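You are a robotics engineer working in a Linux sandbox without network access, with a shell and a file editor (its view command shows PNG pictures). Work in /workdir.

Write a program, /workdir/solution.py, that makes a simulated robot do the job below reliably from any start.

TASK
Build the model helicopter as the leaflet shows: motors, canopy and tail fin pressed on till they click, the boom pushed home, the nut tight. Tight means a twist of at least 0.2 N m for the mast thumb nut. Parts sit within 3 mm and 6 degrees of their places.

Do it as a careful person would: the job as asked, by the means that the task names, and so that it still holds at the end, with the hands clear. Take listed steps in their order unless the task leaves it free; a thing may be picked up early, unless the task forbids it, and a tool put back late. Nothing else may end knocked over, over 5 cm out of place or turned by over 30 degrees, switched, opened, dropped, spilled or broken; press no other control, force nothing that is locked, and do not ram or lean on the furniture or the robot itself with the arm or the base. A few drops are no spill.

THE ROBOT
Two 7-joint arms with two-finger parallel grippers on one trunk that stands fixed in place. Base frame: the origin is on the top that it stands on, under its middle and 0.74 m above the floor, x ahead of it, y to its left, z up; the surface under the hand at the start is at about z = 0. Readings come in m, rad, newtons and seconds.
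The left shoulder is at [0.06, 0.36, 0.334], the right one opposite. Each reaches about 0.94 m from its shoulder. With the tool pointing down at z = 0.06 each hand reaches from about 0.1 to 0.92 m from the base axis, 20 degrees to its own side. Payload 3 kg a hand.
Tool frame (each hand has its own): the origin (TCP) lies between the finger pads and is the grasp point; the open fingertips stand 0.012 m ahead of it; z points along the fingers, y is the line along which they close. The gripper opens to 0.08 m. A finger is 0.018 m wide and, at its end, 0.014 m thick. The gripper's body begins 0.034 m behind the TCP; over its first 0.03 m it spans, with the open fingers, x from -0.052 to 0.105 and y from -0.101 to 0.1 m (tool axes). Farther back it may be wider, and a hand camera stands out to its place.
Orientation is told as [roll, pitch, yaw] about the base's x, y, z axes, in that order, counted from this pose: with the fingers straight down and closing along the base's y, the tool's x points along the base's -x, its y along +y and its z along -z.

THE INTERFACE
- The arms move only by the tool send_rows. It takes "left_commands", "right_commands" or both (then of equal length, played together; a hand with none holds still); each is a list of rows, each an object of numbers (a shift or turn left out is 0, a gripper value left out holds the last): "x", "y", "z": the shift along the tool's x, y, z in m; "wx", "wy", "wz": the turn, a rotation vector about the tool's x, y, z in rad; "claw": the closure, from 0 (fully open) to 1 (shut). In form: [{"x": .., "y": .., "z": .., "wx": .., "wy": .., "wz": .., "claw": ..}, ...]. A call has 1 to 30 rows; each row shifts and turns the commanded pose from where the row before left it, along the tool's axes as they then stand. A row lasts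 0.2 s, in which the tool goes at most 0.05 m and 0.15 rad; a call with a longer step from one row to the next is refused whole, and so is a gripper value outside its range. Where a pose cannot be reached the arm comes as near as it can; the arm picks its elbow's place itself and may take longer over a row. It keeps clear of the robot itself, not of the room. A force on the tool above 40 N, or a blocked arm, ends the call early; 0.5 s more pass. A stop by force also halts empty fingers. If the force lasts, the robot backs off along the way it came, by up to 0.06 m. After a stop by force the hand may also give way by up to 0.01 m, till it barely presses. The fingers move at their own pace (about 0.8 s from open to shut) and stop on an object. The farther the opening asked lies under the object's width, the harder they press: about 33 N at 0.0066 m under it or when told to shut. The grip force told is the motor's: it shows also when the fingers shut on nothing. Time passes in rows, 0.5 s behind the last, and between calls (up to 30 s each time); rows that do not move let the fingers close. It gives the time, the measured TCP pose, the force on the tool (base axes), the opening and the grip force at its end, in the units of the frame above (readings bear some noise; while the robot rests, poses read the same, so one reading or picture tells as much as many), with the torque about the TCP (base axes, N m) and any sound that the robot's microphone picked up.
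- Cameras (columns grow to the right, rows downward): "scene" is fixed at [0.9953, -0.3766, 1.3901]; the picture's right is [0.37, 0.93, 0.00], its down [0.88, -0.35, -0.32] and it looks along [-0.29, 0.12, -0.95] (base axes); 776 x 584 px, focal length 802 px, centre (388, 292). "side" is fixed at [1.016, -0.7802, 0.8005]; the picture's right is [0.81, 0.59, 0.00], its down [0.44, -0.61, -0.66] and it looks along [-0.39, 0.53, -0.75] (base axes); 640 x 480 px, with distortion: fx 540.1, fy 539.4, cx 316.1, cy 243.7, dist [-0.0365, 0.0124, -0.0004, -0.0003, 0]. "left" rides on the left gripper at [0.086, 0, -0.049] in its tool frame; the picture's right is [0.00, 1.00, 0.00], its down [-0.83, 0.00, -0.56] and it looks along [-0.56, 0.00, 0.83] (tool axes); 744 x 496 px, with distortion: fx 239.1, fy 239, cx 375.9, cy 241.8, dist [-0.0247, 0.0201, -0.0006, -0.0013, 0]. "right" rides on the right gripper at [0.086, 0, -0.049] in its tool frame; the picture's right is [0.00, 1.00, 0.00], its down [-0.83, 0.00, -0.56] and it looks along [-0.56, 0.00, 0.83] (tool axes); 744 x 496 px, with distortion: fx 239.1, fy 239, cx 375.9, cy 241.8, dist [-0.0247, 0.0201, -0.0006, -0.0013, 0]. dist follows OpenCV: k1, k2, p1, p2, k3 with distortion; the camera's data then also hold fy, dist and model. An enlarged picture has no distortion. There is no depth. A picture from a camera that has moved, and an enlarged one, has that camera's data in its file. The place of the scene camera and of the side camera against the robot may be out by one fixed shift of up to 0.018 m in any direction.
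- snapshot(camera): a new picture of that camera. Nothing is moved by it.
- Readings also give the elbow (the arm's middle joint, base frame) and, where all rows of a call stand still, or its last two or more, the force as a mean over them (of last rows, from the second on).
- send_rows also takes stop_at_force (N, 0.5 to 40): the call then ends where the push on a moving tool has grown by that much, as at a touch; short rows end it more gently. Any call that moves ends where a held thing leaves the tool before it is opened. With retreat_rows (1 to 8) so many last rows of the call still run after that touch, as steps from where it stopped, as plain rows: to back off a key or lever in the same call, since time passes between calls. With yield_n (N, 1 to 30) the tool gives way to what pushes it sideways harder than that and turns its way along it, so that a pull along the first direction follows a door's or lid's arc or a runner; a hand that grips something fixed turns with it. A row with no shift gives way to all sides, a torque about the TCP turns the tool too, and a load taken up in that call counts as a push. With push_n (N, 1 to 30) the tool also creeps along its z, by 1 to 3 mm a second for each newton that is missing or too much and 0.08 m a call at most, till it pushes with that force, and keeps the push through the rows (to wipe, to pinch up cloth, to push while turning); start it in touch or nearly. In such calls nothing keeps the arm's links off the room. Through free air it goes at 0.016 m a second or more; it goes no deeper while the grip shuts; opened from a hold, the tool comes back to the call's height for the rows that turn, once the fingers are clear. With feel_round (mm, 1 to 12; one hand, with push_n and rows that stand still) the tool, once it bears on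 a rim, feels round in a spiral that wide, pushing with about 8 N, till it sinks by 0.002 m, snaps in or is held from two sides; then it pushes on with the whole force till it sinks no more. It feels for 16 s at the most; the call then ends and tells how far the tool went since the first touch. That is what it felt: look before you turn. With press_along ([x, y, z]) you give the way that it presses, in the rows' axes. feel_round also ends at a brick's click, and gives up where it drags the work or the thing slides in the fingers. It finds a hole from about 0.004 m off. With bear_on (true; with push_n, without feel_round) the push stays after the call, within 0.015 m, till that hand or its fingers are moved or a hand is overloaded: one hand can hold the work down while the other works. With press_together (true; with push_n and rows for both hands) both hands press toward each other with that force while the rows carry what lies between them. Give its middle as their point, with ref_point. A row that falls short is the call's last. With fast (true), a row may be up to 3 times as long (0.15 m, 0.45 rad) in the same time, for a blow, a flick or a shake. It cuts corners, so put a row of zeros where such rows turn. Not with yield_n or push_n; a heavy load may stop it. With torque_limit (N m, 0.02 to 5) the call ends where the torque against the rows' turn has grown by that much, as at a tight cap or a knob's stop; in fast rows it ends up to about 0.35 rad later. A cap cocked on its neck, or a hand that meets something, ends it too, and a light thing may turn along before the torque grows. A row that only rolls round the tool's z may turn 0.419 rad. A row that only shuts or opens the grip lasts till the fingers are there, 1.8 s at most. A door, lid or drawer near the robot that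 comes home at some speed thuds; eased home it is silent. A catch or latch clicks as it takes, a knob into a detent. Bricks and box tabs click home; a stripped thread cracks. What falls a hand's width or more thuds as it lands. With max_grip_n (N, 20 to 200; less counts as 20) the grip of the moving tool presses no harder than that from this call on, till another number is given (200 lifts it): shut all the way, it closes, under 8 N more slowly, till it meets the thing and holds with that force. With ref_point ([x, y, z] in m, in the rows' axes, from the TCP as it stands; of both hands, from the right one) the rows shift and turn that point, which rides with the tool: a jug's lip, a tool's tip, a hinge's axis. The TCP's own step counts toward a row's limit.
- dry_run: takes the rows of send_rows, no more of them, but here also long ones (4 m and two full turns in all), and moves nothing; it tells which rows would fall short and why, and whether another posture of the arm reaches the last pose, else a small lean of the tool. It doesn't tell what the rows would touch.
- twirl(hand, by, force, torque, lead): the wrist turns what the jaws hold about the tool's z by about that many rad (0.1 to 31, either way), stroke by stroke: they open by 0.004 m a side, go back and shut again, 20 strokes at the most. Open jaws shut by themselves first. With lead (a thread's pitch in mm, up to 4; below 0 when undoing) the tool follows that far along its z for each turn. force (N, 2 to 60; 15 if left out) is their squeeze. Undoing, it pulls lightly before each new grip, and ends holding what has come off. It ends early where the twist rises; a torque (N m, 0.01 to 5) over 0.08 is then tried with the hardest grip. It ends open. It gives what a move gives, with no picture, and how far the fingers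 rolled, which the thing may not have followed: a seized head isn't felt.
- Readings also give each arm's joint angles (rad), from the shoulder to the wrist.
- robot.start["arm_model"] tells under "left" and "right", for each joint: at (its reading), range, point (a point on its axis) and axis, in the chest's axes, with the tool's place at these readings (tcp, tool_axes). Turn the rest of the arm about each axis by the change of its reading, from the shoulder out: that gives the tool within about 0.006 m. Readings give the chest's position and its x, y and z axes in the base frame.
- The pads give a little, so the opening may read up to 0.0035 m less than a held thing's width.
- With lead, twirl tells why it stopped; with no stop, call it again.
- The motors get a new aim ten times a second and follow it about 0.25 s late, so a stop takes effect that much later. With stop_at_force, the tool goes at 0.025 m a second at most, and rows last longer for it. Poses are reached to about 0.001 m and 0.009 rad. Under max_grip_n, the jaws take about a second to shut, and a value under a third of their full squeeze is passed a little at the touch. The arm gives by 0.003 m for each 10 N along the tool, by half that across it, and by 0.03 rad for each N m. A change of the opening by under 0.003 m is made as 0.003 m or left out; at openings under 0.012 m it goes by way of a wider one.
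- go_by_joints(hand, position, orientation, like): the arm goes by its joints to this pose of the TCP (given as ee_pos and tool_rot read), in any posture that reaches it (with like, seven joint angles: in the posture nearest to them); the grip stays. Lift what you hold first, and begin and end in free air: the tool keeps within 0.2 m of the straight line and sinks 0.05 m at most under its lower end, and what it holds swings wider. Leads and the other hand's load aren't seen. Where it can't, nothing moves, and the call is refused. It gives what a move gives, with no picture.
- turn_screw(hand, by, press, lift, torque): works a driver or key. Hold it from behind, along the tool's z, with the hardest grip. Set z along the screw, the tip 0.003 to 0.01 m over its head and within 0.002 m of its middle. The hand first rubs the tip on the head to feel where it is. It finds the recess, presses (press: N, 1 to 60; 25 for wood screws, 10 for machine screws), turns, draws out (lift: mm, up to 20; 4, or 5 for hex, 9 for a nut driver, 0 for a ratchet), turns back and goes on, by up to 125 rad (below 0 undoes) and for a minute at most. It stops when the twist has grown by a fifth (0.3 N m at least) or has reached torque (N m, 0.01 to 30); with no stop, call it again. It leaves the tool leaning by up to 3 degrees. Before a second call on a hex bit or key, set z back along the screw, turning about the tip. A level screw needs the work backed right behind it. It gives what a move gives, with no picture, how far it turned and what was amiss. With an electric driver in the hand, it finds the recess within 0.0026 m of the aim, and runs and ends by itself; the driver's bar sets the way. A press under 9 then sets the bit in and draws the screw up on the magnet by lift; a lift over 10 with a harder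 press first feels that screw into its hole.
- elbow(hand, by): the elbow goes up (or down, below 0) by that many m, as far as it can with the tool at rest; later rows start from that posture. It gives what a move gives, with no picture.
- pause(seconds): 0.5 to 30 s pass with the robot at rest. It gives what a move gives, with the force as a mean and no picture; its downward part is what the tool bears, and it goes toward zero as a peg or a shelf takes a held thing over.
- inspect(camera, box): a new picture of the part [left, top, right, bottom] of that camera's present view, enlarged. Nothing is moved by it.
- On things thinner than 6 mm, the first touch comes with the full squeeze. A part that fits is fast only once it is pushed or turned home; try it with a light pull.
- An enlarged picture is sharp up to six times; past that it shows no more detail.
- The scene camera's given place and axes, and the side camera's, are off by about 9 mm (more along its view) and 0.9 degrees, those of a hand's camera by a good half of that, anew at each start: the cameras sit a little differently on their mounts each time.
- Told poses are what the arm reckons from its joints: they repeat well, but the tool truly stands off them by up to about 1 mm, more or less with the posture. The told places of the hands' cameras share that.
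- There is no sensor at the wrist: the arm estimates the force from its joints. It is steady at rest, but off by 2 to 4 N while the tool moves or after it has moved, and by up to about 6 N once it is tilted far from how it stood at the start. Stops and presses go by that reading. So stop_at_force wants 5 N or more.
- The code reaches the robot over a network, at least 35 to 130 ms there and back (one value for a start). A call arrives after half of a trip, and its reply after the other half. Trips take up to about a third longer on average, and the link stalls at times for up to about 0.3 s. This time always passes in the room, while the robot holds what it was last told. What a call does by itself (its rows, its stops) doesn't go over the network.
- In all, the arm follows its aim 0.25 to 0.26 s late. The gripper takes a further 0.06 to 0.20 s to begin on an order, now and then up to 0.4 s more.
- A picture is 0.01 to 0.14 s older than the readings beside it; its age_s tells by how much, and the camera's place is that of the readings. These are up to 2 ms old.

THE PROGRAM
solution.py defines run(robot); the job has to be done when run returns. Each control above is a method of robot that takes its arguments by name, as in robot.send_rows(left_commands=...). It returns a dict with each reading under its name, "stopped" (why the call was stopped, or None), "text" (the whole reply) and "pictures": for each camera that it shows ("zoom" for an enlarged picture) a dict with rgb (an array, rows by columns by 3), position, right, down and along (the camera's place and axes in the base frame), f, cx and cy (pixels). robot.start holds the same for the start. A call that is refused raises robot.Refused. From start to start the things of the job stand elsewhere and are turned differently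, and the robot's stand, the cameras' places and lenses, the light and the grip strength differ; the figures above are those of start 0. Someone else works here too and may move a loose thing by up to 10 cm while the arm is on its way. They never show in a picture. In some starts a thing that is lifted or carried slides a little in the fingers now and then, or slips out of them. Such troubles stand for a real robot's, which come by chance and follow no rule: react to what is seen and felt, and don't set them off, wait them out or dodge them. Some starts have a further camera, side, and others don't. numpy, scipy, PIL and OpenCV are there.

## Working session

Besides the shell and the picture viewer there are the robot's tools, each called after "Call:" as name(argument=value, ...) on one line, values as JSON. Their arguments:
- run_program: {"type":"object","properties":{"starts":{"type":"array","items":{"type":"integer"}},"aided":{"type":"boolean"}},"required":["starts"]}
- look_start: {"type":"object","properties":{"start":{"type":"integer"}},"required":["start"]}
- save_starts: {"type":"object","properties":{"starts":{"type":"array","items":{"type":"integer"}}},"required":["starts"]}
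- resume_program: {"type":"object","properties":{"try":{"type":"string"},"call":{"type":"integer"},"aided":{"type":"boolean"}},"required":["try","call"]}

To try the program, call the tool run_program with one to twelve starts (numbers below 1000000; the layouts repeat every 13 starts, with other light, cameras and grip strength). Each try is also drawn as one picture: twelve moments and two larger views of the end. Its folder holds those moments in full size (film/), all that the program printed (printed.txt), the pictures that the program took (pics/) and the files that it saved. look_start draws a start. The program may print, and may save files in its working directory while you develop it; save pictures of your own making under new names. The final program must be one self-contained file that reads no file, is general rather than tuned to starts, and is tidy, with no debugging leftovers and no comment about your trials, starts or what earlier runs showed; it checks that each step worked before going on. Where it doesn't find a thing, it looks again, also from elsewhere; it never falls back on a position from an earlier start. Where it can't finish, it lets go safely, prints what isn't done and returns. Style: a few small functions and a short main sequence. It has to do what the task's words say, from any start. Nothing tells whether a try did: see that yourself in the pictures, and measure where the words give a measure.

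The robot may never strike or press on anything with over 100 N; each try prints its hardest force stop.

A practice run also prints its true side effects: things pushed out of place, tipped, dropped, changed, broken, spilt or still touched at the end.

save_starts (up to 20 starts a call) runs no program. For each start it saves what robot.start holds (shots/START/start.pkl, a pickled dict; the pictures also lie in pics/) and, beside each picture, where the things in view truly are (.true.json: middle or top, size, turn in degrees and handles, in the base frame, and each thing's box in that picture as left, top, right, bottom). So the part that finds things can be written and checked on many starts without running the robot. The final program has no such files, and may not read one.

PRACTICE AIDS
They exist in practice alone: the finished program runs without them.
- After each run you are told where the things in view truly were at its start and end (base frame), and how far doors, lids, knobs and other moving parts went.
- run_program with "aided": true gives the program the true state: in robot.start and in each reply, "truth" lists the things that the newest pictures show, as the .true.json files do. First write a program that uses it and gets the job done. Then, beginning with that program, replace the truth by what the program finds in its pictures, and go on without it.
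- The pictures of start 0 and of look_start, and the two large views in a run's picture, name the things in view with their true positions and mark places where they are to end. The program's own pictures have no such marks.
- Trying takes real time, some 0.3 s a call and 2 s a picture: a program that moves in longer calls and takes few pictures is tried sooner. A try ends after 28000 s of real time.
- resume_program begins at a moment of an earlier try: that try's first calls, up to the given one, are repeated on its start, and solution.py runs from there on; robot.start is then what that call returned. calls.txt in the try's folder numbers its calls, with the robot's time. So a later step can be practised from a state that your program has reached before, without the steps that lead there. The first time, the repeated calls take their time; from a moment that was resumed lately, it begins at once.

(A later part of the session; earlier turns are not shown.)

View /workdir/runs/033_start800/film.png

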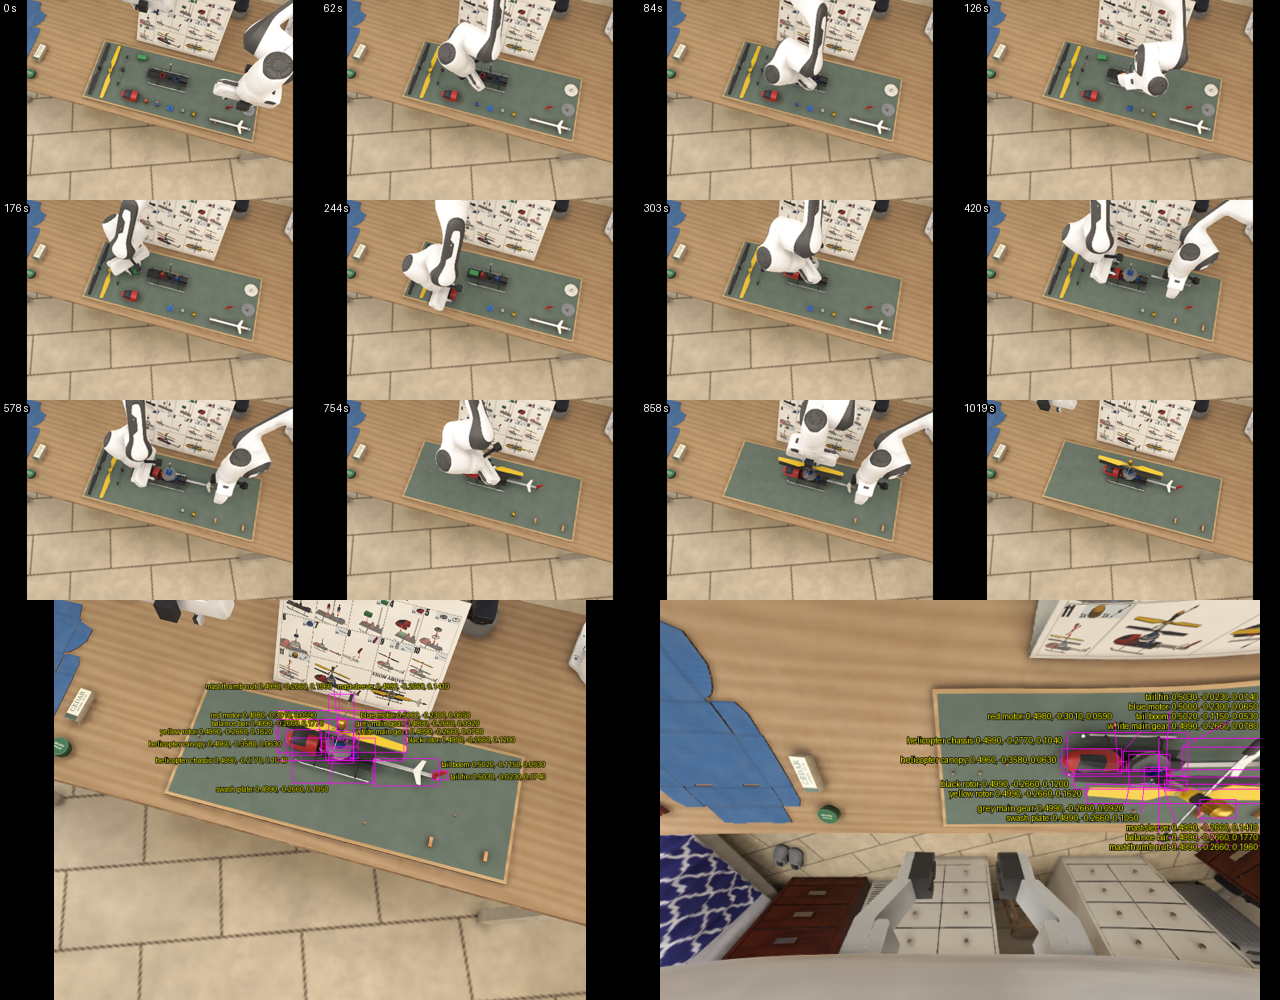

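```bash
cd /workdir; for s in 800 801 802 803 804 805 806 807 808 809; do echo == $s $(wc -l < runs/033_start$s/calls.txt) $(tail -1 runs/033_start$s/calls.txt) pics $(ls runs/033_start$s/pics/*.png | wc -l); awk '{print $4}' runs/033_start$s/calls.txt | sort | uniq -c | tr '\n' ' '; echo; cat runs/033_start$s/printed.txt; done; ls runs/033_start800/film; ls runs/033_start800/pics | head; cat dev/m2.py
```

```text
== 800 663 663 1019.3 s send_rows pics 130
     26 dry_run     126 inspect     508 send_rows       3 twirl 
== 801 733 733 1142.8 s send_rows pics 123
     46 dry_run     119 inspect     565 send_rows       3 twirl 
== 802 707 707 1111.6 s send_rows pics 127
     26 dry_run     123 inspect     552 send_rows       6 twirl 
== 803 680 680 1009.5 s send_rows pics 131
     26 dry_run     127 inspect     523 send_rows       4 twirl 
== 804 634 634 1032.5 s send_rows pics 123
     26 dry_run     119 inspect     485 send_rows       4 twirl 
== 805 690 690 1100.6 s send_rows pics 141
     27 dry_run     137 inspect     522 send_rows       4 twirl 
== 806 642 642 1003.1 s send_rows pics 138
     26 dry_run     134 inspect     479 send_rows       3 twirl 
== 807 657 657 990.3 s send_rows pics 122
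     26 dry_run     118 inspect     510 send_rows       3 twirl 
== 808 744 744 1135.1 s send_rows pics 161
     28 dry_run     157 inspect     555 send_rows       4 twirl 
== 809 650 650 1024.4 s send_rows pics 123
     26 dry_run     119 inspect     501 send_rows       4 twirl 
00_0s.png
01_62s.png
02_84s.png
03_126s.png
04_176s.png
05_244s.png
06_303s.png
07_420s.png
08_578s.png
09_754s.png
10_858s.png
11_1019s.png
000_left.json
000_left.png
000_right.json
000_right.png
000_scene.json
000_scene.png
000_side.json
000_side.png
003_zoom.json
003_zoom.png
import sys,glob,json,cv2,numpy as np
run=sys.argv[1]; a,b=int(sys.argv[2]),int(sys.argv[3]); cols=int(sys.argv[4]) if len(sys.argv)>4 else 6
fs=sorted(glob.glob(f'/workdir/runs/{run}/pics/*_zoom.png'))
ims=[]; w=1500//cols
for k,f in list(enumerate(fs))[a:b]:
    im=cv2.resize(cv2.imread(f),(w,w*2//3),interpolation=cv2.INTER_AREA); cv2.putText(im,f'{k}:'+f.split('/')[-1][:3],(3,14),0,.5,(0,255,255),1); ims.append(im)
while len(ims)%cols: ims.append(ims[0]*0)
cv2.imwrite('/workdir/m.png',np.vstack([np.hstack(ims[i:i+cols]) for i in range(0,len(ims),cols)])); print(len(fs))
```

```bash
cd /workdir; sed -n 1,700p solution.py
```

```text
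"""Builds the model helicopter. Lengths are in mm, angles in degrees, forces in N."""
import contextlib
import functools
import itertools
import re
from typing import NamedTuple

import cv2
import numpy as np
from numpy.linalg import inv, norm
from scipy.ndimage import maximum_filter1d
from scipy.spatial import cKDTree
from scipy.spatial.transform import Rotation


class Trouble(Exception):
    """A step did not work."""


# ---------------------------------------------------------------- geometry

def frame(place=(0, 0, 0), turn=(0, 0, 0)):
    """Pose from a place and a rotation vector."""
    pose = np.eye(4)
    pose[:3, :3] = Rotation.from_rotvec(turn, degrees=True).as_matrix()
    pose[:3, 3] = place
    return pose


def level(x=0.0, y=0.0, z=0.0, yaw=0.0):
    return frame((x, y, z), (0, 0, yaw))


def turn_of(pose):
    return Rotation.from_matrix(pose[:3, :3]).as_rotvec(degrees=True)


def yaw_of(pose):
    return np.degrees(np.arctan2(pose[1, 0], pose[0, 0]))


def apply(pose, points):
    return (np.reshape(points, (-1, 3)) @ pose[:3, :3].T + pose[:3, 3]).reshape(np.shape(points))


def unit(vectors):
    return vectors / (norm(vectors, axis=-1, keepdims=True) + 1e-12)


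def grid(spans, step):
    return np.array(list(itertools.product(*(np.arange(-(s // step), s // step + 1) * step for s in spans))), float)


def batches(values):
    return np.array_split(values, len(values) // 500 + 1)


def lathe(profile, x=0, y=0, sides=32):
    """Upright body of revolution from (radius, height) pairs."""
    a = np.arange(sides) * 2 * np.pi / sides
    return np.array([np.c_[x + r * np.cos(a), y + r * np.sin(a), np.full(sides, z)] for r, z in profile])


def rod(profile, y=0, z=0):
    """Body of revolution along x from (radius, x) pairs."""
    return lathe(profile, y, z, 12)[..., [2, 0, 1]]


def disc(radius, z, x=0):
    return lathe([(radius, z), (radius, z + 0.02)], x)


def prism(outline, low, high, axis=2):
    return np.array([np.insert(np.array(outline, float), axis, end, axis=1) for end in (low, high)])


def box(x0, x1, y0, y1, z0, z1):
    return prism([(x0, y0), (x1, y0), (x1, y1), (x0, y1)], z0, z1)


class Shape:
    """A union of convex bodies, each a stack of outlines, with points on its edges within reach of its origin."""

    def __init__(self, bodies, step=1.0, reach=np.inf):
        self.bodies, self.hulls, edges = bodies, [], []
        for corner in bodies:
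            ahead, sides = np.roll(corner, -1, 1), corner.shape[1]
            caps = np.repeat(unit(np.cross(corner, ahead).sum(1))[:, None], sides, 1)
            walls = unit(np.cross(ahead[1:] - corner[:-1], corner[1:] - ahead[:-1]))
            normal = np.concatenate([caps[:1], walls, caps[-1:]])
            outward = np.concatenate([corner[:1], corner]) - corner.mean((0, 1))
            normal *= np.sign((outward * normal).sum(-1, keepdims=True))
            edges += [np.stack([corner, ahead, normal[:-1], normal[1:]], 2),
                      np.stack([corner[:-1], corner[1:], normal[1:-1], np.roll(normal[1:-1], 1, 1)], 2)]
            planes = normal.reshape(-1, 3)[sides - 1:1 - sides]
            self.hulls.append((planes, (corner.reshape(-1, 3) @ planes.T).max(0)))
        edges = np.concatenate([e.reshape(-1, 4, 3) for e in edges])
        counts = np.ceil((norm(edges[:, 1] - edges[:, 0], axis=1) - 0.1) / step).clip(0).astype(int)
        share = np.concatenate([(np.arange(n) + 0.5) / n for n in counts if n])[:, None]
        edges = np.repeat(edges, counts, 0)
        points = edges[:, 0] * (1 - share) + edges[:, 1] * share
        self.points, edges = (values[norm(points, axis=1) < reach] for values in (points, edges))
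        self.tangents, self.faces = unit(edges[:, 1] - edges[:, 0]), edges[:, 2:]
        self.sharp = (self.faces[:, 0] * self.faces[:, 1]).sum(1) < 0.8
        self.corners = np.concatenate([body.reshape(-1, 3) for body in bodies])
        self.radius = norm(self.points, axis=1).max()

    def lowest(self, pose):
        return apply(pose, self.corners)[:, 2].min()

    def distance(self, points):
        """How far the nearest of the points stays away."""
        return min((points @ planes.T - offsets).max(1).min() for planes, offsets in self.hulls)

    def hides(self, points, eye):
        hidden = np.zeros(len(points), bool)
        for planes, offsets in self.hulls:
            rate = (eye - points) @ planes.T
            cross = (offsets - 0.1 - points @ planes.T) / np.where(rate == 0, 1e-9, rate)
            hidden |= np.where(rate < 0, cross, 0).max(1) < np.where(rate >= 0, cross, 1).min(1).clip(max=1)
        return hidden

    def outline(self, pose, eye, others=()):
        """Points and tangents of the edges that show from the eye, with other (shape, pose) in the way."""
        facing = ((apply(inv(pose), eye) - self.points)[:, None] * self.faces).sum(2) > 0
        shown = np.flatnonzero((facing[:, 0] != facing[:, 1]) | (self.sharp & facing[:, 0]))
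        for shape, at in [(self, pose), *others]:
            shown = shown[~shape.hides(apply(inv(at) @ pose, self.points[shown]), apply(inv(at), eye))]
        return apply(pose, self.points[shown]), self.tangents[shown] @ pose[:3, :3].T


# ---------------------------------------------------------------- the hand and the kit

CAMERA = frame((86, 0, -49)) @ frame(turn=(0, -34.23, 0)) @ level(yaw=90)


def fingers(opening):
    def section(x, y0, y1, z):
        return [(-x, y0, z), (x, y0, z), (x, y1, z), (-x, y1, z)]
    pad = [(-8.7, -5.7), (8.7, -5.7), (8.7, 9.7), (5.95, 11.86), (-5.95, 11.86), (-8.7, 9.7)]
    root = [(11.64, -33), (11.64, -24), (12.64, -23), (16.5, -23), (17.54, -24), (17.54, -33)]
    bodies = [prism(pad, 0, 9.53, 1), prism(pad, 9.53, 14.44, 1), prism(root, -10.41, 10.41, 0),
              np.array([section(8.7, 8.19, 15.74, -5.7), section(10.41, 17.54, 25.34, -22.68)]),
              box(-10.41, 10.41, 17.54, 25.33, -33, -22.68)]
    return [(body + (0, opening / 2, 0)) * (1, side, 1) for body in bodies for side in (1, -1)]


HAND = [box(-20, 20, -101, 101, -60, -34), box(-32, 32, -103, 103, -100, -60), box(-53, -30, -16, 16, -81, -46),
        prism([(92.7, -50.5), (107.9, -71), (89.1, -83), (74.2, -63.9)], -12.5, 12.5, 1),
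        prism([(78, -69.6), (82, -78), (30.7, -98), (27, -90)], -6, 6, 1),
        lathe([(46, -150), (46, -100)], sides=12), lathe([(90, -300), (135, -230), (135, -180), (70, -125)], sides=12)]


# Colours against the mat's, as logarithms of brightness, red over green and blue over green.
BLACK, GREY, WHITE, GREEN = (-0.38, 0.11, 0.1), (0.29, 0.1, 0.1), (0.77, 0.12, 0.07), (0.14, -0.42, -0.31)
RED, BLUE, YELLOW, BRASS = (-0.3, 0.95, 0.02), (-0.05, -0.35, 0.6), (0.43, 0.27, -0.8), (-0.15, 0.36, -0.85)
SCARLET = (-0.18, 1.12, 0.05)
PEG = [lathe([(2.5, 0), (2.5, 8)], sides=12)]


class Part(Shape):
    """A shape whose colour shows on its painted bodies, or on its flanks when it has fallen over.

    It looks the same again after a turn by period (0 if round); stand is what it is laid out on;
    each of the stances is a direction in it that can point up while it lies still.
    """

    def __init__(self, colour, period, painted, plain=(), stand=(), flanks=(), stances=(*np.eye(3), *-np.eye(3))):
        super().__init__([*painted, *plain])
        self.colour, self.period, self.painted, self.stances = np.array(colour), period, painted, unit(np.array(stances))
        self.stand = Shape(stand, 3).points if stand else np.zeros((0, 3))
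        self.paint = np.concatenate([0.7 * body.reshape(-1, 3) + 0.3 * body.mean((0, 1)) for body in flanks or painted])


def hub(radius, height):
    return [lathe([(radius, 0), (radius, height - 0.5), (radius - 0.5, height)]), disc(3.3, height)]


def gear(colour):
    return Part(colour, 0, [lathe([(31, 0), (31, 4)])], hub(9, 14))


def motor(colour, top):
    return Part(colour, 0, [lathe([(9, 13.7), (9, 27.2), (8.2, 28)])],
                [lathe([(9, 0), (9, 13.7)]), lathe([(4.2, top - 7), (4.2, top)])])


def rotor(colour, hand):
    pieces = ([(9, 4.6), (30, 5.4), (30, -7), (9, -4.6)],
              [(30, 5.4), (50, 15), (143, 9), (148, -4), (145, -7), (52, -9.4), (30, -7)])
    blades = [prism(np.array(piece) * (end, end * hand), 0.5, 3) for piece in pieces for end in (1, -1)]
    return Part(colour, 180, blades, hub(9, 16), PEG)


def canopy():
    a = np.radians(np.linspace(0, 180, 19))
    across, up = np.sign(np.cos(a)) * np.abs(np.cos(a)) ** 0.57, np.abs(np.sin(a)) ** 0.57
    sections = zip((0, 12, 24, 38, 52, 64, 74, 84), (24, 24.5, 24.5, 24, 23, 20.6, 15.7, 2.5),
                   (41.5, 42.6, 42, 39, 33, 28, 20, 4))
    shell = np.array([np.c_[np.full(19, -x), width * across, height * up] for x, width, height in sections])
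    under = 0.97 * shell + 0.03 * shell.mean((0, 1))
    return Part(SCARLET, 360, [under[:3], under[5:]], [shell])


def battery():
    a = np.radians(np.arange(15, 180, 30))
    ball = apply(level(yaw=15), lathe(2.1 * np.c_[np.sin(a), -np.cos(a)], sides=12))
    return Part(GREEN, 180, [ball + np.sign(ball) * (20, 10, 8) + (0, 0, 10)])


PARTS = {
    'chassis': Part(BLACK, 360, [box(-112, 87, -24, 24, 28, 32)], [
        box(51, 87, -9.5, 9.5, 32, 51), box(87, 87.02, -5.1, 5.1, 36.3, 46.7),
        lathe([(11, 32), (9, 62)]), lathe([(3, 62), (3, 188), (2, 189)]),
        box(-101.9, -99.7, -15.1, 15.1, 32, 38), box(-54.3, -52.1, -15.1, 15.1, 32, 38),
        box(-101.9, -52.1, -15.1, -12.9, 32, 38), box(-101.9, -52.1, 12.9, 15.1, 32, 38),
        *(lathe([(12.5, 32), (12.5, 44)], x) for x in (-36, 36)), *(disc(10.5, 44, x) for x in (-36, 36)),
        *(rod([(2.6, -80), (2.6, 90)], y, 2.6) for y in (-42, 42))]),
    'black rotor': rotor(BLACK, -1), 'yellow rotor': rotor(YELLOW, 1),
    'boom': Part(WHITE, 360, [box(0, 190, -4.9, 4.9, 0, 9.6), *(
        prism([(127, 0), (145, 0), (153, 32 * end), (143, 32 * end)], 9.6, 11.6) for end in (1, -1))],
        [lathe([(2.5, 9.6), (2.5, 17), (1.5, 18)], 180)], [box(x - 4, x + 4, -13, 13, -12, 0) for x in (26, 157)]),
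    'canopy': canopy(),
    'white gear': gear(WHITE), 'grey gear': gear(GREY),
    'balance bar': Part(BLACK, 180, [
        hub(8, 14)[0], *(rod([(4, 66 * end), (4, 82 * end), (2, 84 * end)], 0, 4) for end in (1, -1))],
        [disc(3.3, 14), rod([(1.2, -66), (1.2, 66)], 0, 4)], PEG),
    'battery': battery(),
    'swash plate': Part(BLUE, 90, [lathe([(15, 0), (15, 6)])], hub(9, 14) + [
        lathe([(1.5, 6), (1.5, 9)], x, y, 12) for x, y in ((12, 0), (0, 12), (-12, 0), (0, -12))]),
    'blue motor': motor(BLUE, 48), 'red motor': motor(RED, 35),
    'nut': Part(BRASS, 0, [lathe([(11, 0), (11, 12.5)])],
                [lathe([(9.8, 12.5), (9.2, 15.1), (7.5, 17.3), (4.9, 19), (1.7, 19.9)])]),
    'fin': Part(RED, 360, [lathe([(7, 0), (7, 11)]), prism([(-7, 11), (8.5, 11), (19, 42), (8, 42)], -1.8, 1.8, 1)],
                stand=PEG, stances=[(0, 0, 1), (-1, 0, 0.3), (-0.29, 1, 0), (-0.29, -1, 0)]),
    'sleeve': Part(WHITE, 0, [disc(6, 26)], hub(6.5, 26), PEG, flanks=hub(6.5, 26)[:1]),
}
MAT, SPARE, DOWN = 9, 10, np.array((0, 0, -1))      # the mat's height; by how much open jaws exceed a part
BOARD = Shape([box(-165 + rim, 165 - rim, -420 + rim, 420 - rim, 0, 0.02) for rim in (0, 8)], 4)

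ANY, SQUARE = tuple(range(0, 360, 15)), (0, 90, 180, 270)
LENGTHWISE = (0, 45, 135, 180, 225, 315)


class Step(NamedTuple):
    """How a part is held, and where it goes in the chassis frame (x toward the tail, z up the mast)."""
    name: str
    seat: np.ndarray
    depth: float                # from the first touch to the seat
    hold: tuple                 # the grasp point, in the part's frame
    leans: tuple = (42,)
    headings: tuple = ANY       # of the hand against the part
    way: tuple = (0, 0, -1)     # in which the part goes on
    slack: float = 3.5          # how far short of its seat it may stop when it has gone on properly
    press: tuple = ()           # the tool's place, opening and force for pressing it home
    clicks: bool = False
    steady: 'Step' = None       # what the other hand holds meanwhile
    covers: 'Step' = None       # what has to be set square before this part hides it
    tip: tuple = (0, 0, 0)      # turns the axes of leans and headings against the part's

    @property
    def spins(self):
        """Whether the part is free to turn on the mast, and is not round."""
        return bool(PARTS[self.name].period) and not self.seat[:2, 3].any()

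    def lying(self, pose, lower):
        """The step for a part that has fallen over: held that much lower, with heading 0 toward its top."""
        toward_top = level(yaw=np.degrees(np.arctan2(pose[1, 2], pose[0, 2])))
        return self._replace(hold=self.hold + lower * DOWN, tip=turn_of(inv(pose) @ toward_top))


def on_mast(name, height, hold, yaw=0, **more):
    return Step(name, level(z=height, yaw=yaw), 189 - height, (0, 0, hold), **more)


BOOM = level(55, 0, 36.7) @ frame(turn=(0, 0.7, 0))
NOSE, TAIL = Step('canopy', None, 0, (-24, 0, 22), (42,), (0,)), Step('fin', None, 0, (0, 0, 14.5), (0,), (0,))
SWASH = on_mast('swash plate', 89.7, 15)
STEPS = [
    Step('red motor', level(-36, 0, 32), 12, (0, 0, 27.5), (20, 30), press=((0, 0, 46), 10.5, 33), clicks=True),
    Step('blue motor', level(36, 0, 32), 12, (0, 0, 27.5), (20, 30), press=((0, 0, 46), 10.5, 33), clicks=True),
    Step('battery', level(-77, 0, 32), 6, (0, 0, 21), (30, 45), (0, 180), slack=3, press=((3, 0, 37.5), 0, 14)),
    Step('canopy', level(-50.7, 0, 32), 20, (-26, 0, 22), (15, 30), (0, 180), slack=4.5,
         press=((-16, 0, 60), 0, 33), clicks=True),
    on_mast('white gear', 62, 19.7), on_mast('grey gear', 76, 19.7), SWASH,
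    Step('boom', BOOM, 32, (100, 0, 5), (0, 15), (0, 180), (-1, 0, 0), 20, ((204, 0, 11), 0, 32), steady=NOSE),
    Step('fin', BOOM @ level(180, 0, 9.6), 8, (0, 0, 14.5), (0, 15), (0, 180), slack=4.5,
         press=((0, 0, 25.5), 7.5, 33), clicks=True, steady=NOSE),
    on_mast('black rotor', 103.5, 19, headings=LENGTHWISE, covers=SWASH), on_mast('sleeve', 119.4, 22),
    on_mast('yellow rotor', 145.3, 19, headings=LENGTHWISE),
    on_mast('balance bar', 161.2, 20, 90, headings=LENGTHWISE),
    on_mast('nut', 177, 13.5, leans=(0,), slack=8.5, steady=TAIL),
]


def width_of(name, grip):
    """The part's width between the pads, with the tool at the given pose against it; infinite if they miss it."""
    x, y, z = apply(inv(grip), PARTS[name].points).T
    between = y[(np.abs(x) < 8) & (z > -6) & (z < 11)]
    return np.ptp(between) if len(between) > 10 and abs(between.min() + between.max()) < 6 else np.inf


def has_fallen(pose):
    return pose[2, 2] < 0.7


def at_rest(part, pose):
    """The nearest pose in which the part stands or lies still on the mat."""
    upward, middle = max(part.stances @ pose[:3, :3].T, key=lambda way: way[2]), apply(pose, part.points.mean(0))
    pose = frame(middle, unit(np.cross(DOWN, upward)) * np.degrees(np.arccos(min(1, upward[2])))) @ frame(-middle) @ pose
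    return level(z=MAT - part.lowest(pose)) @ pose
< truncated lines 312-430 >
...55):
        eye, (rows, columns) = tiles[0].pose[:3, 3], np.int32(np.divide(size, scale))
        corners = np.float32([(0, 0), (columns, 0), (columns, rows), (0, rows)])
        ground = np.c_[corners[:, ::-1] * scale + corner, [MAT] * 4]
        rgb = np.zeros((rows, columns, 3), np.float32)
        for tile in tiles:
            warp = cv2.getPerspectiveTransform(np.float32(tile.project(ground) - 0.5), corners - 0.5)
            colours = cv2.warpPerspective(tile.rgb, warp, (columns, rows), None, cv2.INTER_CUBIC, cv2.BORDER_REPLICATE)
            inside = cv2.warpPerspective(np.pad(np.ones(tile.size[::-1] - 4, np.uint8), 2), warp, (columns, rows)) > 0
            both = inside & rgb.any(2)
            gain = np.median(rgb[both] / (colours[both] + 0.5), axis=0) if both.any() else 1
            rgb[inside] = (colours[inside] + np.float32(0.5)) * np.float32(gain)
        cy, cx = (eye[:2] - corner) / scale
        super().__init__(dict(rgb=rgb, f=(eye[2] - MAT) / scale, cx=cx, cy=cy), level(*eye, 90) @ frame(turn=(180, 0, 0)))

    def balance(self, mat):
        """Tells each pixel's colour against that at the given points of the mat."""
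        logs = np.log(cv2.GaussianBlur(self.rgb, (0, 0), 1) + 8)
        pixels = self.project(mat)
        logs -= np.median(self.at(logs, mat[((pixels > 0) & (pixels < self.size)).all(1)]), axis=0)
        self.tones = np.dstack([logs.mean(2), logs[..., 0] - logs[..., 1], logs[..., 2] - logs[..., 1]])
        self.unclaimed = np.pad(np.ones(self.size[::-1] - 2, np.uint8), 1)

    def claim(self, shape, pose):
        """Takes a thing that has been found out of the further search."""
        for body in shape.bodies:
            outline = cv2.convexHull(self.project(apply(pose, body.reshape(-1, 3))).astype(np.int32))
            cv2.fillConvexPoly(self.unclaimed, outline, 0)

    def likeness(self, part):
        """How much each pixel has the part's colour, from 0 to 1."""
        spread = 0.04 + 0.3 * norm(part.colour[1:])
        return np.exp(-0.5 * np.square((self.tones - np.float32(part.colour)) / np.float32((0.33, spread, spread))).sum(2))

    def candidates(self, part, rest, places):
        """The few poses at which the part's colour best fills its outline, each with that merit."""
        like = self.likeness(part) * self.unclaimed
        paint = Shape([apply(rest, body) for body in part.painted])
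        some = np.random.default_rng(0).choice(len(paint.points), 60)
        points, outward = paint.points[some], unit(paint.faces[some].sum(1) * (1, 1, 0))
        places = places[self.at(cv2.dilate(like, np.ones((75, 75), np.uint8)), places + points.mean(0) * (0, 0, 1)) > 0.5]
        yaws = np.linspace(0, part.period, int(np.radians(part.period) * part.radius / 6) + 1, endpoint=False)
        merits = np.zeros((len(yaws), len(places)))
        for merit, yaw in zip(merits, yaws):
            for offset, weight in ((-2, 1), (5, -0.5)):
                samples = apply(level(yaw=yaw), points - points.mean(0) + offset * outward) + points.mean(0) * (0, 0, 1)
                merit += weight * np.concatenate([self.at(like, few[:, None] + samples).mean(1) for few in batches(places)])
        for _ in range(10 if len(places) else 0):
            turn, place = np.unravel_index(merits.argmax(), merits.shape)
            yield level(*places[place], yaws[turn]) @ frame(points.mean(0) * (-1, -1, 0)) @ rest, merits.max()
            merits[np.ix_(np.cos(np.radians(yaws - yaws[turn])) > 0.95, norm(places - places[place], axis=1) < 12)] = -1


def find(views, part, places, last_seen=None):
    """The likeliest pose of a part that stands at one of the places, and its merit from 0 to 1."""
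    def climb(view, pose, filled):
        for span, step in ((8, 2), (4.5, 1.5), (1, 1)):
            pose, agreed = search([(view, part)], pose, (span, span, 0, 0, 0, span * bool(part.period)), step)
        return agreed * filled ** 0.5, pose

    found = [(0, None)] + [climb(view, last_seen, 0.6) for view in views if last_seen is not None]
    if max(merit for merit, _ in found) < 0.45:
        for view in views:
            options = view.candidates(part, level(z=-part.stand[:, 2].min(initial=0) * (last_seen is None)), places)
            found += [climb(view, *option) for option in options if option[1] > 0.15]
    return max(found, key=lambda option: option[0])[::-1]


def merits_of(views, likes, part, poses, slack):
    """For each of many poses, how well the views that cover it show the part's colour and its edges."""
    some = np.random.default_rng(0).choice(len(part.points), 400)
    paint = np.random.default_rng(0).choice(part.paint, 40)
    turns, places = poses[:, :3, :3].transpose(0, 2, 1), poses[:, None, :3, 3]
    points, paint, tangents = part.points[some] @ turns + places, paint @ turns + places, part.tangents[some] @ turns
    total, covering = 0, 0
    for view, like in zip(views, likes):
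        sight = (turns @ (view.pose[:3, 3] - places).transpose(0, 2, 1))[..., 0]
        front, back = (sight @ part.faces[some, side].T > 0 for side in (0, 1))
        which, edge = np.nonzero((front != back) | (part.sharp[some] & front))
        shown = points[which, edge]
        along = view.project(shown + tangents[which, edge]) - view.project(shown)
        sector = np.round(np.arctan2(along[:, 1], along[:, 0]) / np.pi * 8 + 4).astype(int) % 8
        nearness = np.exp(-0.5 * (view.at(view.edge_distances, shown, sector) / (slack / 0.55)) ** 2)
        agreed = np.bincount(which, nearness, len(poses)) / (np.bincount(which, None, len(poses)) + 3)
        inside = (np.abs(view.project(paint.mean(1)) / view.size - 0.5) < 0.48).all(1)
        total, covering = total + inside * agreed * view.at(like, paint).mean(1) ** 0.5, covering + inside
    return total / np.maximum(covering, 2)


def find_fallen(views, part, board, last_seen):
    """The likeliest pose, in any attitude, and its merit: random poses are shaken less and less, and the best kept."""
    random, middle = np.random.default_rng(), part.painted[0].mean((0, 1))
    likes = [view.likeness(part) * (0.4 + 0.6 * view.unclaimed.astype(np.float32)) for view in views]
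    places = apply(board, random.uniform((-165, -460, 0), (220, 460, 100), (400000, 3)))
    weights = np.sort([view.at(cv2.blur(like, (9, 9)), places) for view, like in zip(views, likes)], 0)[-2] ** 3 + 1e-9
    poses = np.tile(np.eye(4), (4000, 1, 1))
    poses[:, :3, :3] = Rotation.from_euler('zxz', random.uniform(0, 360, (4000, 3)) * (1, 0, 1) + np.outer(
        random.choice((0, 0, 20, 70, 90, 90, 180), 4000), (0, 1, 0)), degrees=True).as_matrix()
    poses[:, :3, 3] = random.choice(places, 4000, p=weights / weights.sum()) - poses[:, :3, :3] @ middle
    poses[:40], poses[40:80] = last_seen, at_rest(part, last_seen)
    centre = part.points.mean(0)
    arms = np.array([norm(np.cross(part.points - centre, axis), axis=1).max() for axis in np.eye(3)])
    for slack, count in ((5, 4000), (3.5, 1200), (2.5, 400), (1.5, 150), (1, 50)):
        poses = poses[:count]
        merits = merits_of(views, likes, part, poses, slack)
        for _ in range(min(150, 30000 // count)):
            sizes = slack * np.exp(random.normal(0, 0.8, (count, 1)))
            steps = np.tile(np.eye(4), (count, 1, 1))
            steps[:, :3, :3] = Rotation.from_rotvec(random.normal(0, sizes / arms)).as_matrix()
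            steps[:, :3, 3] = centre - steps[:, :3, :3] @ centre
            tried = poses @ steps
            tried[:, :3, 3] += random.normal(0, sizes * (0.6, 0.6, 1.5))
            ground = (MAT - 1) * (np.abs(apply(inv(board), tried[:, :3, 3])[:, :2]) < BOARD.corners[:, :2].max(0)).all(1)
            tried[:, 2, 3] = np.maximum(tried[:, 2, 3], ground - (tried[:, 2, :3] @ part.corners.T).min(1))
            gained = merits_of(views, likes, part, tried, slack)
            poses[gained > merits], merits = tried[gained > merits], np.maximum(merits, gained)
        on_board = apply(inv(board), poses[:, :3, 3])[:, 0] > -170
        merits *= on_board * (1 - norm(poses[:, :2, 3] - last_seen[:2, 3], axis=1) / 2500 + poses[:, 2, 2] / 30)
        poses = poses[np.argsort(-merits)]
    return poses[0], merits.max()


# ---------------------------------------------------------------- the arms

PALM, BODY = Shape(HAND[:1], 20), Shape(HAND, 20)
WRIST = Shape([apply(level(88, yaw=90), rod([(53, -50), (53, 110), (35, 130)]))], 20)


@functools.cache
def jaws(opening):
    return Shape(fingers(opening), 20)


def grip_pose(place, heading, lean):
    """Tool pose with the camera's side toward the heading and the fingers leaning that way."""
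    return level(*place, heading) @ frame(turn=(180, 0, 0)) @ frame(turn=(0, lean, 0))


def heading_of(tool):
    return np.degrees(np.arctan2(tool[0, 1], -tool[1, 1]))


def camera_pose(data):
    pose = frame(1000 * np.array(data['position']))
    pose[:3, :3] = Rotation.from_matrix(np.c_[data['right'], data['down'], data['along']]).as_matrix()
    return pose


def rows_along(poses):
    steps = (inv(a) @ b for a, b in zip(poses, poses[1:]))
    return [dict(zip(('x', 'y', 'z', 'wx', 'wy', 'wz'), np.r_[s[:3, 3] / 1000, np.radians(turn_of(s))].tolist()))
            for s in steps]


class Arm:
    """One arm with its gripper and hand camera."""

    def __init__(self, robot, side):
        self.robot, self.side, self.reply = robot, side, robot.start
        self.lens = robot.start['pictures'][side]
        self.least_heading = -75 if side == 'left' else 25
        self.mount, self.correction = inv(self.pose) @ camera_pose(self.lens), np.eye(4)
        self.shoulder = 1000 * np.add(robot.start['arm_model'][side]['point'][0], robot.start['chest position'])
        self.parking = grip_pose((430, self.shoulder[1] * 1.35 - 110, 340), 180, 0)
        self.aim, self.unloaded, self.clicked = self.pose, self.force, False
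        self.other = None
        self.part = self.width = None       # the name of what it carries, and the opening that holds it
        self.taken = self.held = None       # the load's pose against the tool: as grasped, and as last seen
        self.source = None                  # the pose in which the load was found
        self.steadies = None                # the step whose part it holds still

    @property
    def pose(self):
        pose = frame(1000 * np.array(self.reply[self.side + '_ee_pos']))
        pose[:3, :3] = Rotation.from_euler('xyz', self.reply[self.side + '_tool_rot']).as_matrix() * (-1, 1, -1)
        return pose

    @property
    def opening(self):
        return 1000 * self.reply[self.side + '_opening']

    @property
    def force(self):
        return np.array(self.reply[self.side + '_ft_force'])

    def shapes(self):
        """The hand and its load, each with its pose against the tool."""
        load = [(PARTS[self.part], self.held)] if self.part else []
        return [(jaws(round(self.opening)), np.eye(4)), *load]

    def bulk(self, pose):
        """The gripper's body and the wrist, which stands out toward the elbow, each with its pose against the tool."""
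        elbow = self.shoulder + (apply(pose, (0, 0, -210)) - self.shoulder) * (0.4, 0.4, 0) + (0, 0, 240)
        x, y, _ = apply(inv(pose), elbow)
        return [(BODY, np.eye(4)), (WRIST, level(z=-210, yaw=np.degrees(np.arctan2(y, x))))]

    def heading(self, pose):
        """The pose's heading, counted within the range through which this wrist can roll."""
        return (heading_of(pose) - self.least_heading) % 360 + self.least_heading

    def path(self, goals, step=45, swing_step=7.5):
        """Poses at most a row apart that lead from the present aim through the goals."""
        poses = [self.aim]
        for goal in goals:
            here = poses[-1]
            shift, swing = goal[:3, 3] - here[:3, 3], self.heading(goal) - self.heading(here)
            tilt = turn_of(inv(level(yaw=swing) @ here) @ goal)
            count = int(max(norm(shift) / step, np.hypot(swing, norm(tilt)) / swing_step)) + 1
            for share in np.arange(1, count + 1) / count:
                poses.append(level(*(here[:3, 3] + share * shift), share * swing) @ frame(-here[:3, 3]) @ here
                             @ frame(turn=share * tilt))
        return poses

    def reaches(self, *goals):
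        self.other.make_way()
        reply = self.robot.dry_run(**{self.side + '_commands': rows_along(self.path(goals, 1000, 80))})
        return 'every row is in reach' in reply['text']

    def send(self, rows, **options):
        """Plays rows and tells why they were stopped, if they were."""
        for first in range(0, len(rows), 30):
            self.reply = self.robot.send_rows(**{self.side + '_commands': rows[first:first + 30]}, **options)
            self.clicked |= bool(re.search('heard.*(snap|click)', self.reply['text']))
            lost = self.part and abs(self.opening - self.width) > 2.5
            if self.reply['stopped'] or lost:
                self.aim = self.pose
                if lost:
                    self.width = self.opening
                    raise Trouble(f'the {self.part} slipped in the fingers')
                return self.reply['stopped']

    def follow(self, *goals, step=45, **options):
        rows, self.aim = rows_along(self.path(goals, step)), goals[-1]
        return self.send(rows, **options)

    def catch_up(self):
        """Draws the aim toward the measured pose, and tells how far the two were apart."""
        miss = inv(self.aim) @ self.pose
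        apart = max(norm(miss[:3, 3]), 2 * norm(turn_of(miss)))
        gain = 1 if apart > 2.5 else 0.6
        self.aim = self.aim @ frame(gain * miss[:3, 3], gain * turn_of(miss))
        return apart

    def move(self, *goals, **options):
        """Moves through free air and makes sure of the arrival."""
        for _ in range(3):
            stopped = self.follow(*goals, **options)
            apart, goals = self.catch_up(), goals[-1:]
            if not stopped and apart < 2.5:
                return
            if stopped or apart > 25 or 'leant' in self.reply['text']:
                break
        raise Trouble(f'the {self.side} arm did not get where it should ({stopped or "out of reach"})')

    def settle(self, goal, tip=(0, 0, 0)):
        """Moves to a pose and corrects till a point that rides with the tool stands close to its place."""
        for _ in range(5):
            self.move(goal, step=15)
            if norm(apply(goal, tip) - apply(self.pose, tip)) < 0.5:
                break
        self.unloaded = self.force

    def rise(self, height):
        """Goes straight up to a height, or as far as the arm reaches."""
        if height > self.aim[2, 3] + 2:
            self.follow(level(z=height - self.aim[2, 3]) @ self.aim)
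            self.catch_up()

    def make_way(self):
        """Goes to its own side, unless it holds something."""
        if not (self.part or self.steadies) and norm(self.aim[:3, 3] - self.parking[:3, 3]) > 10:
```

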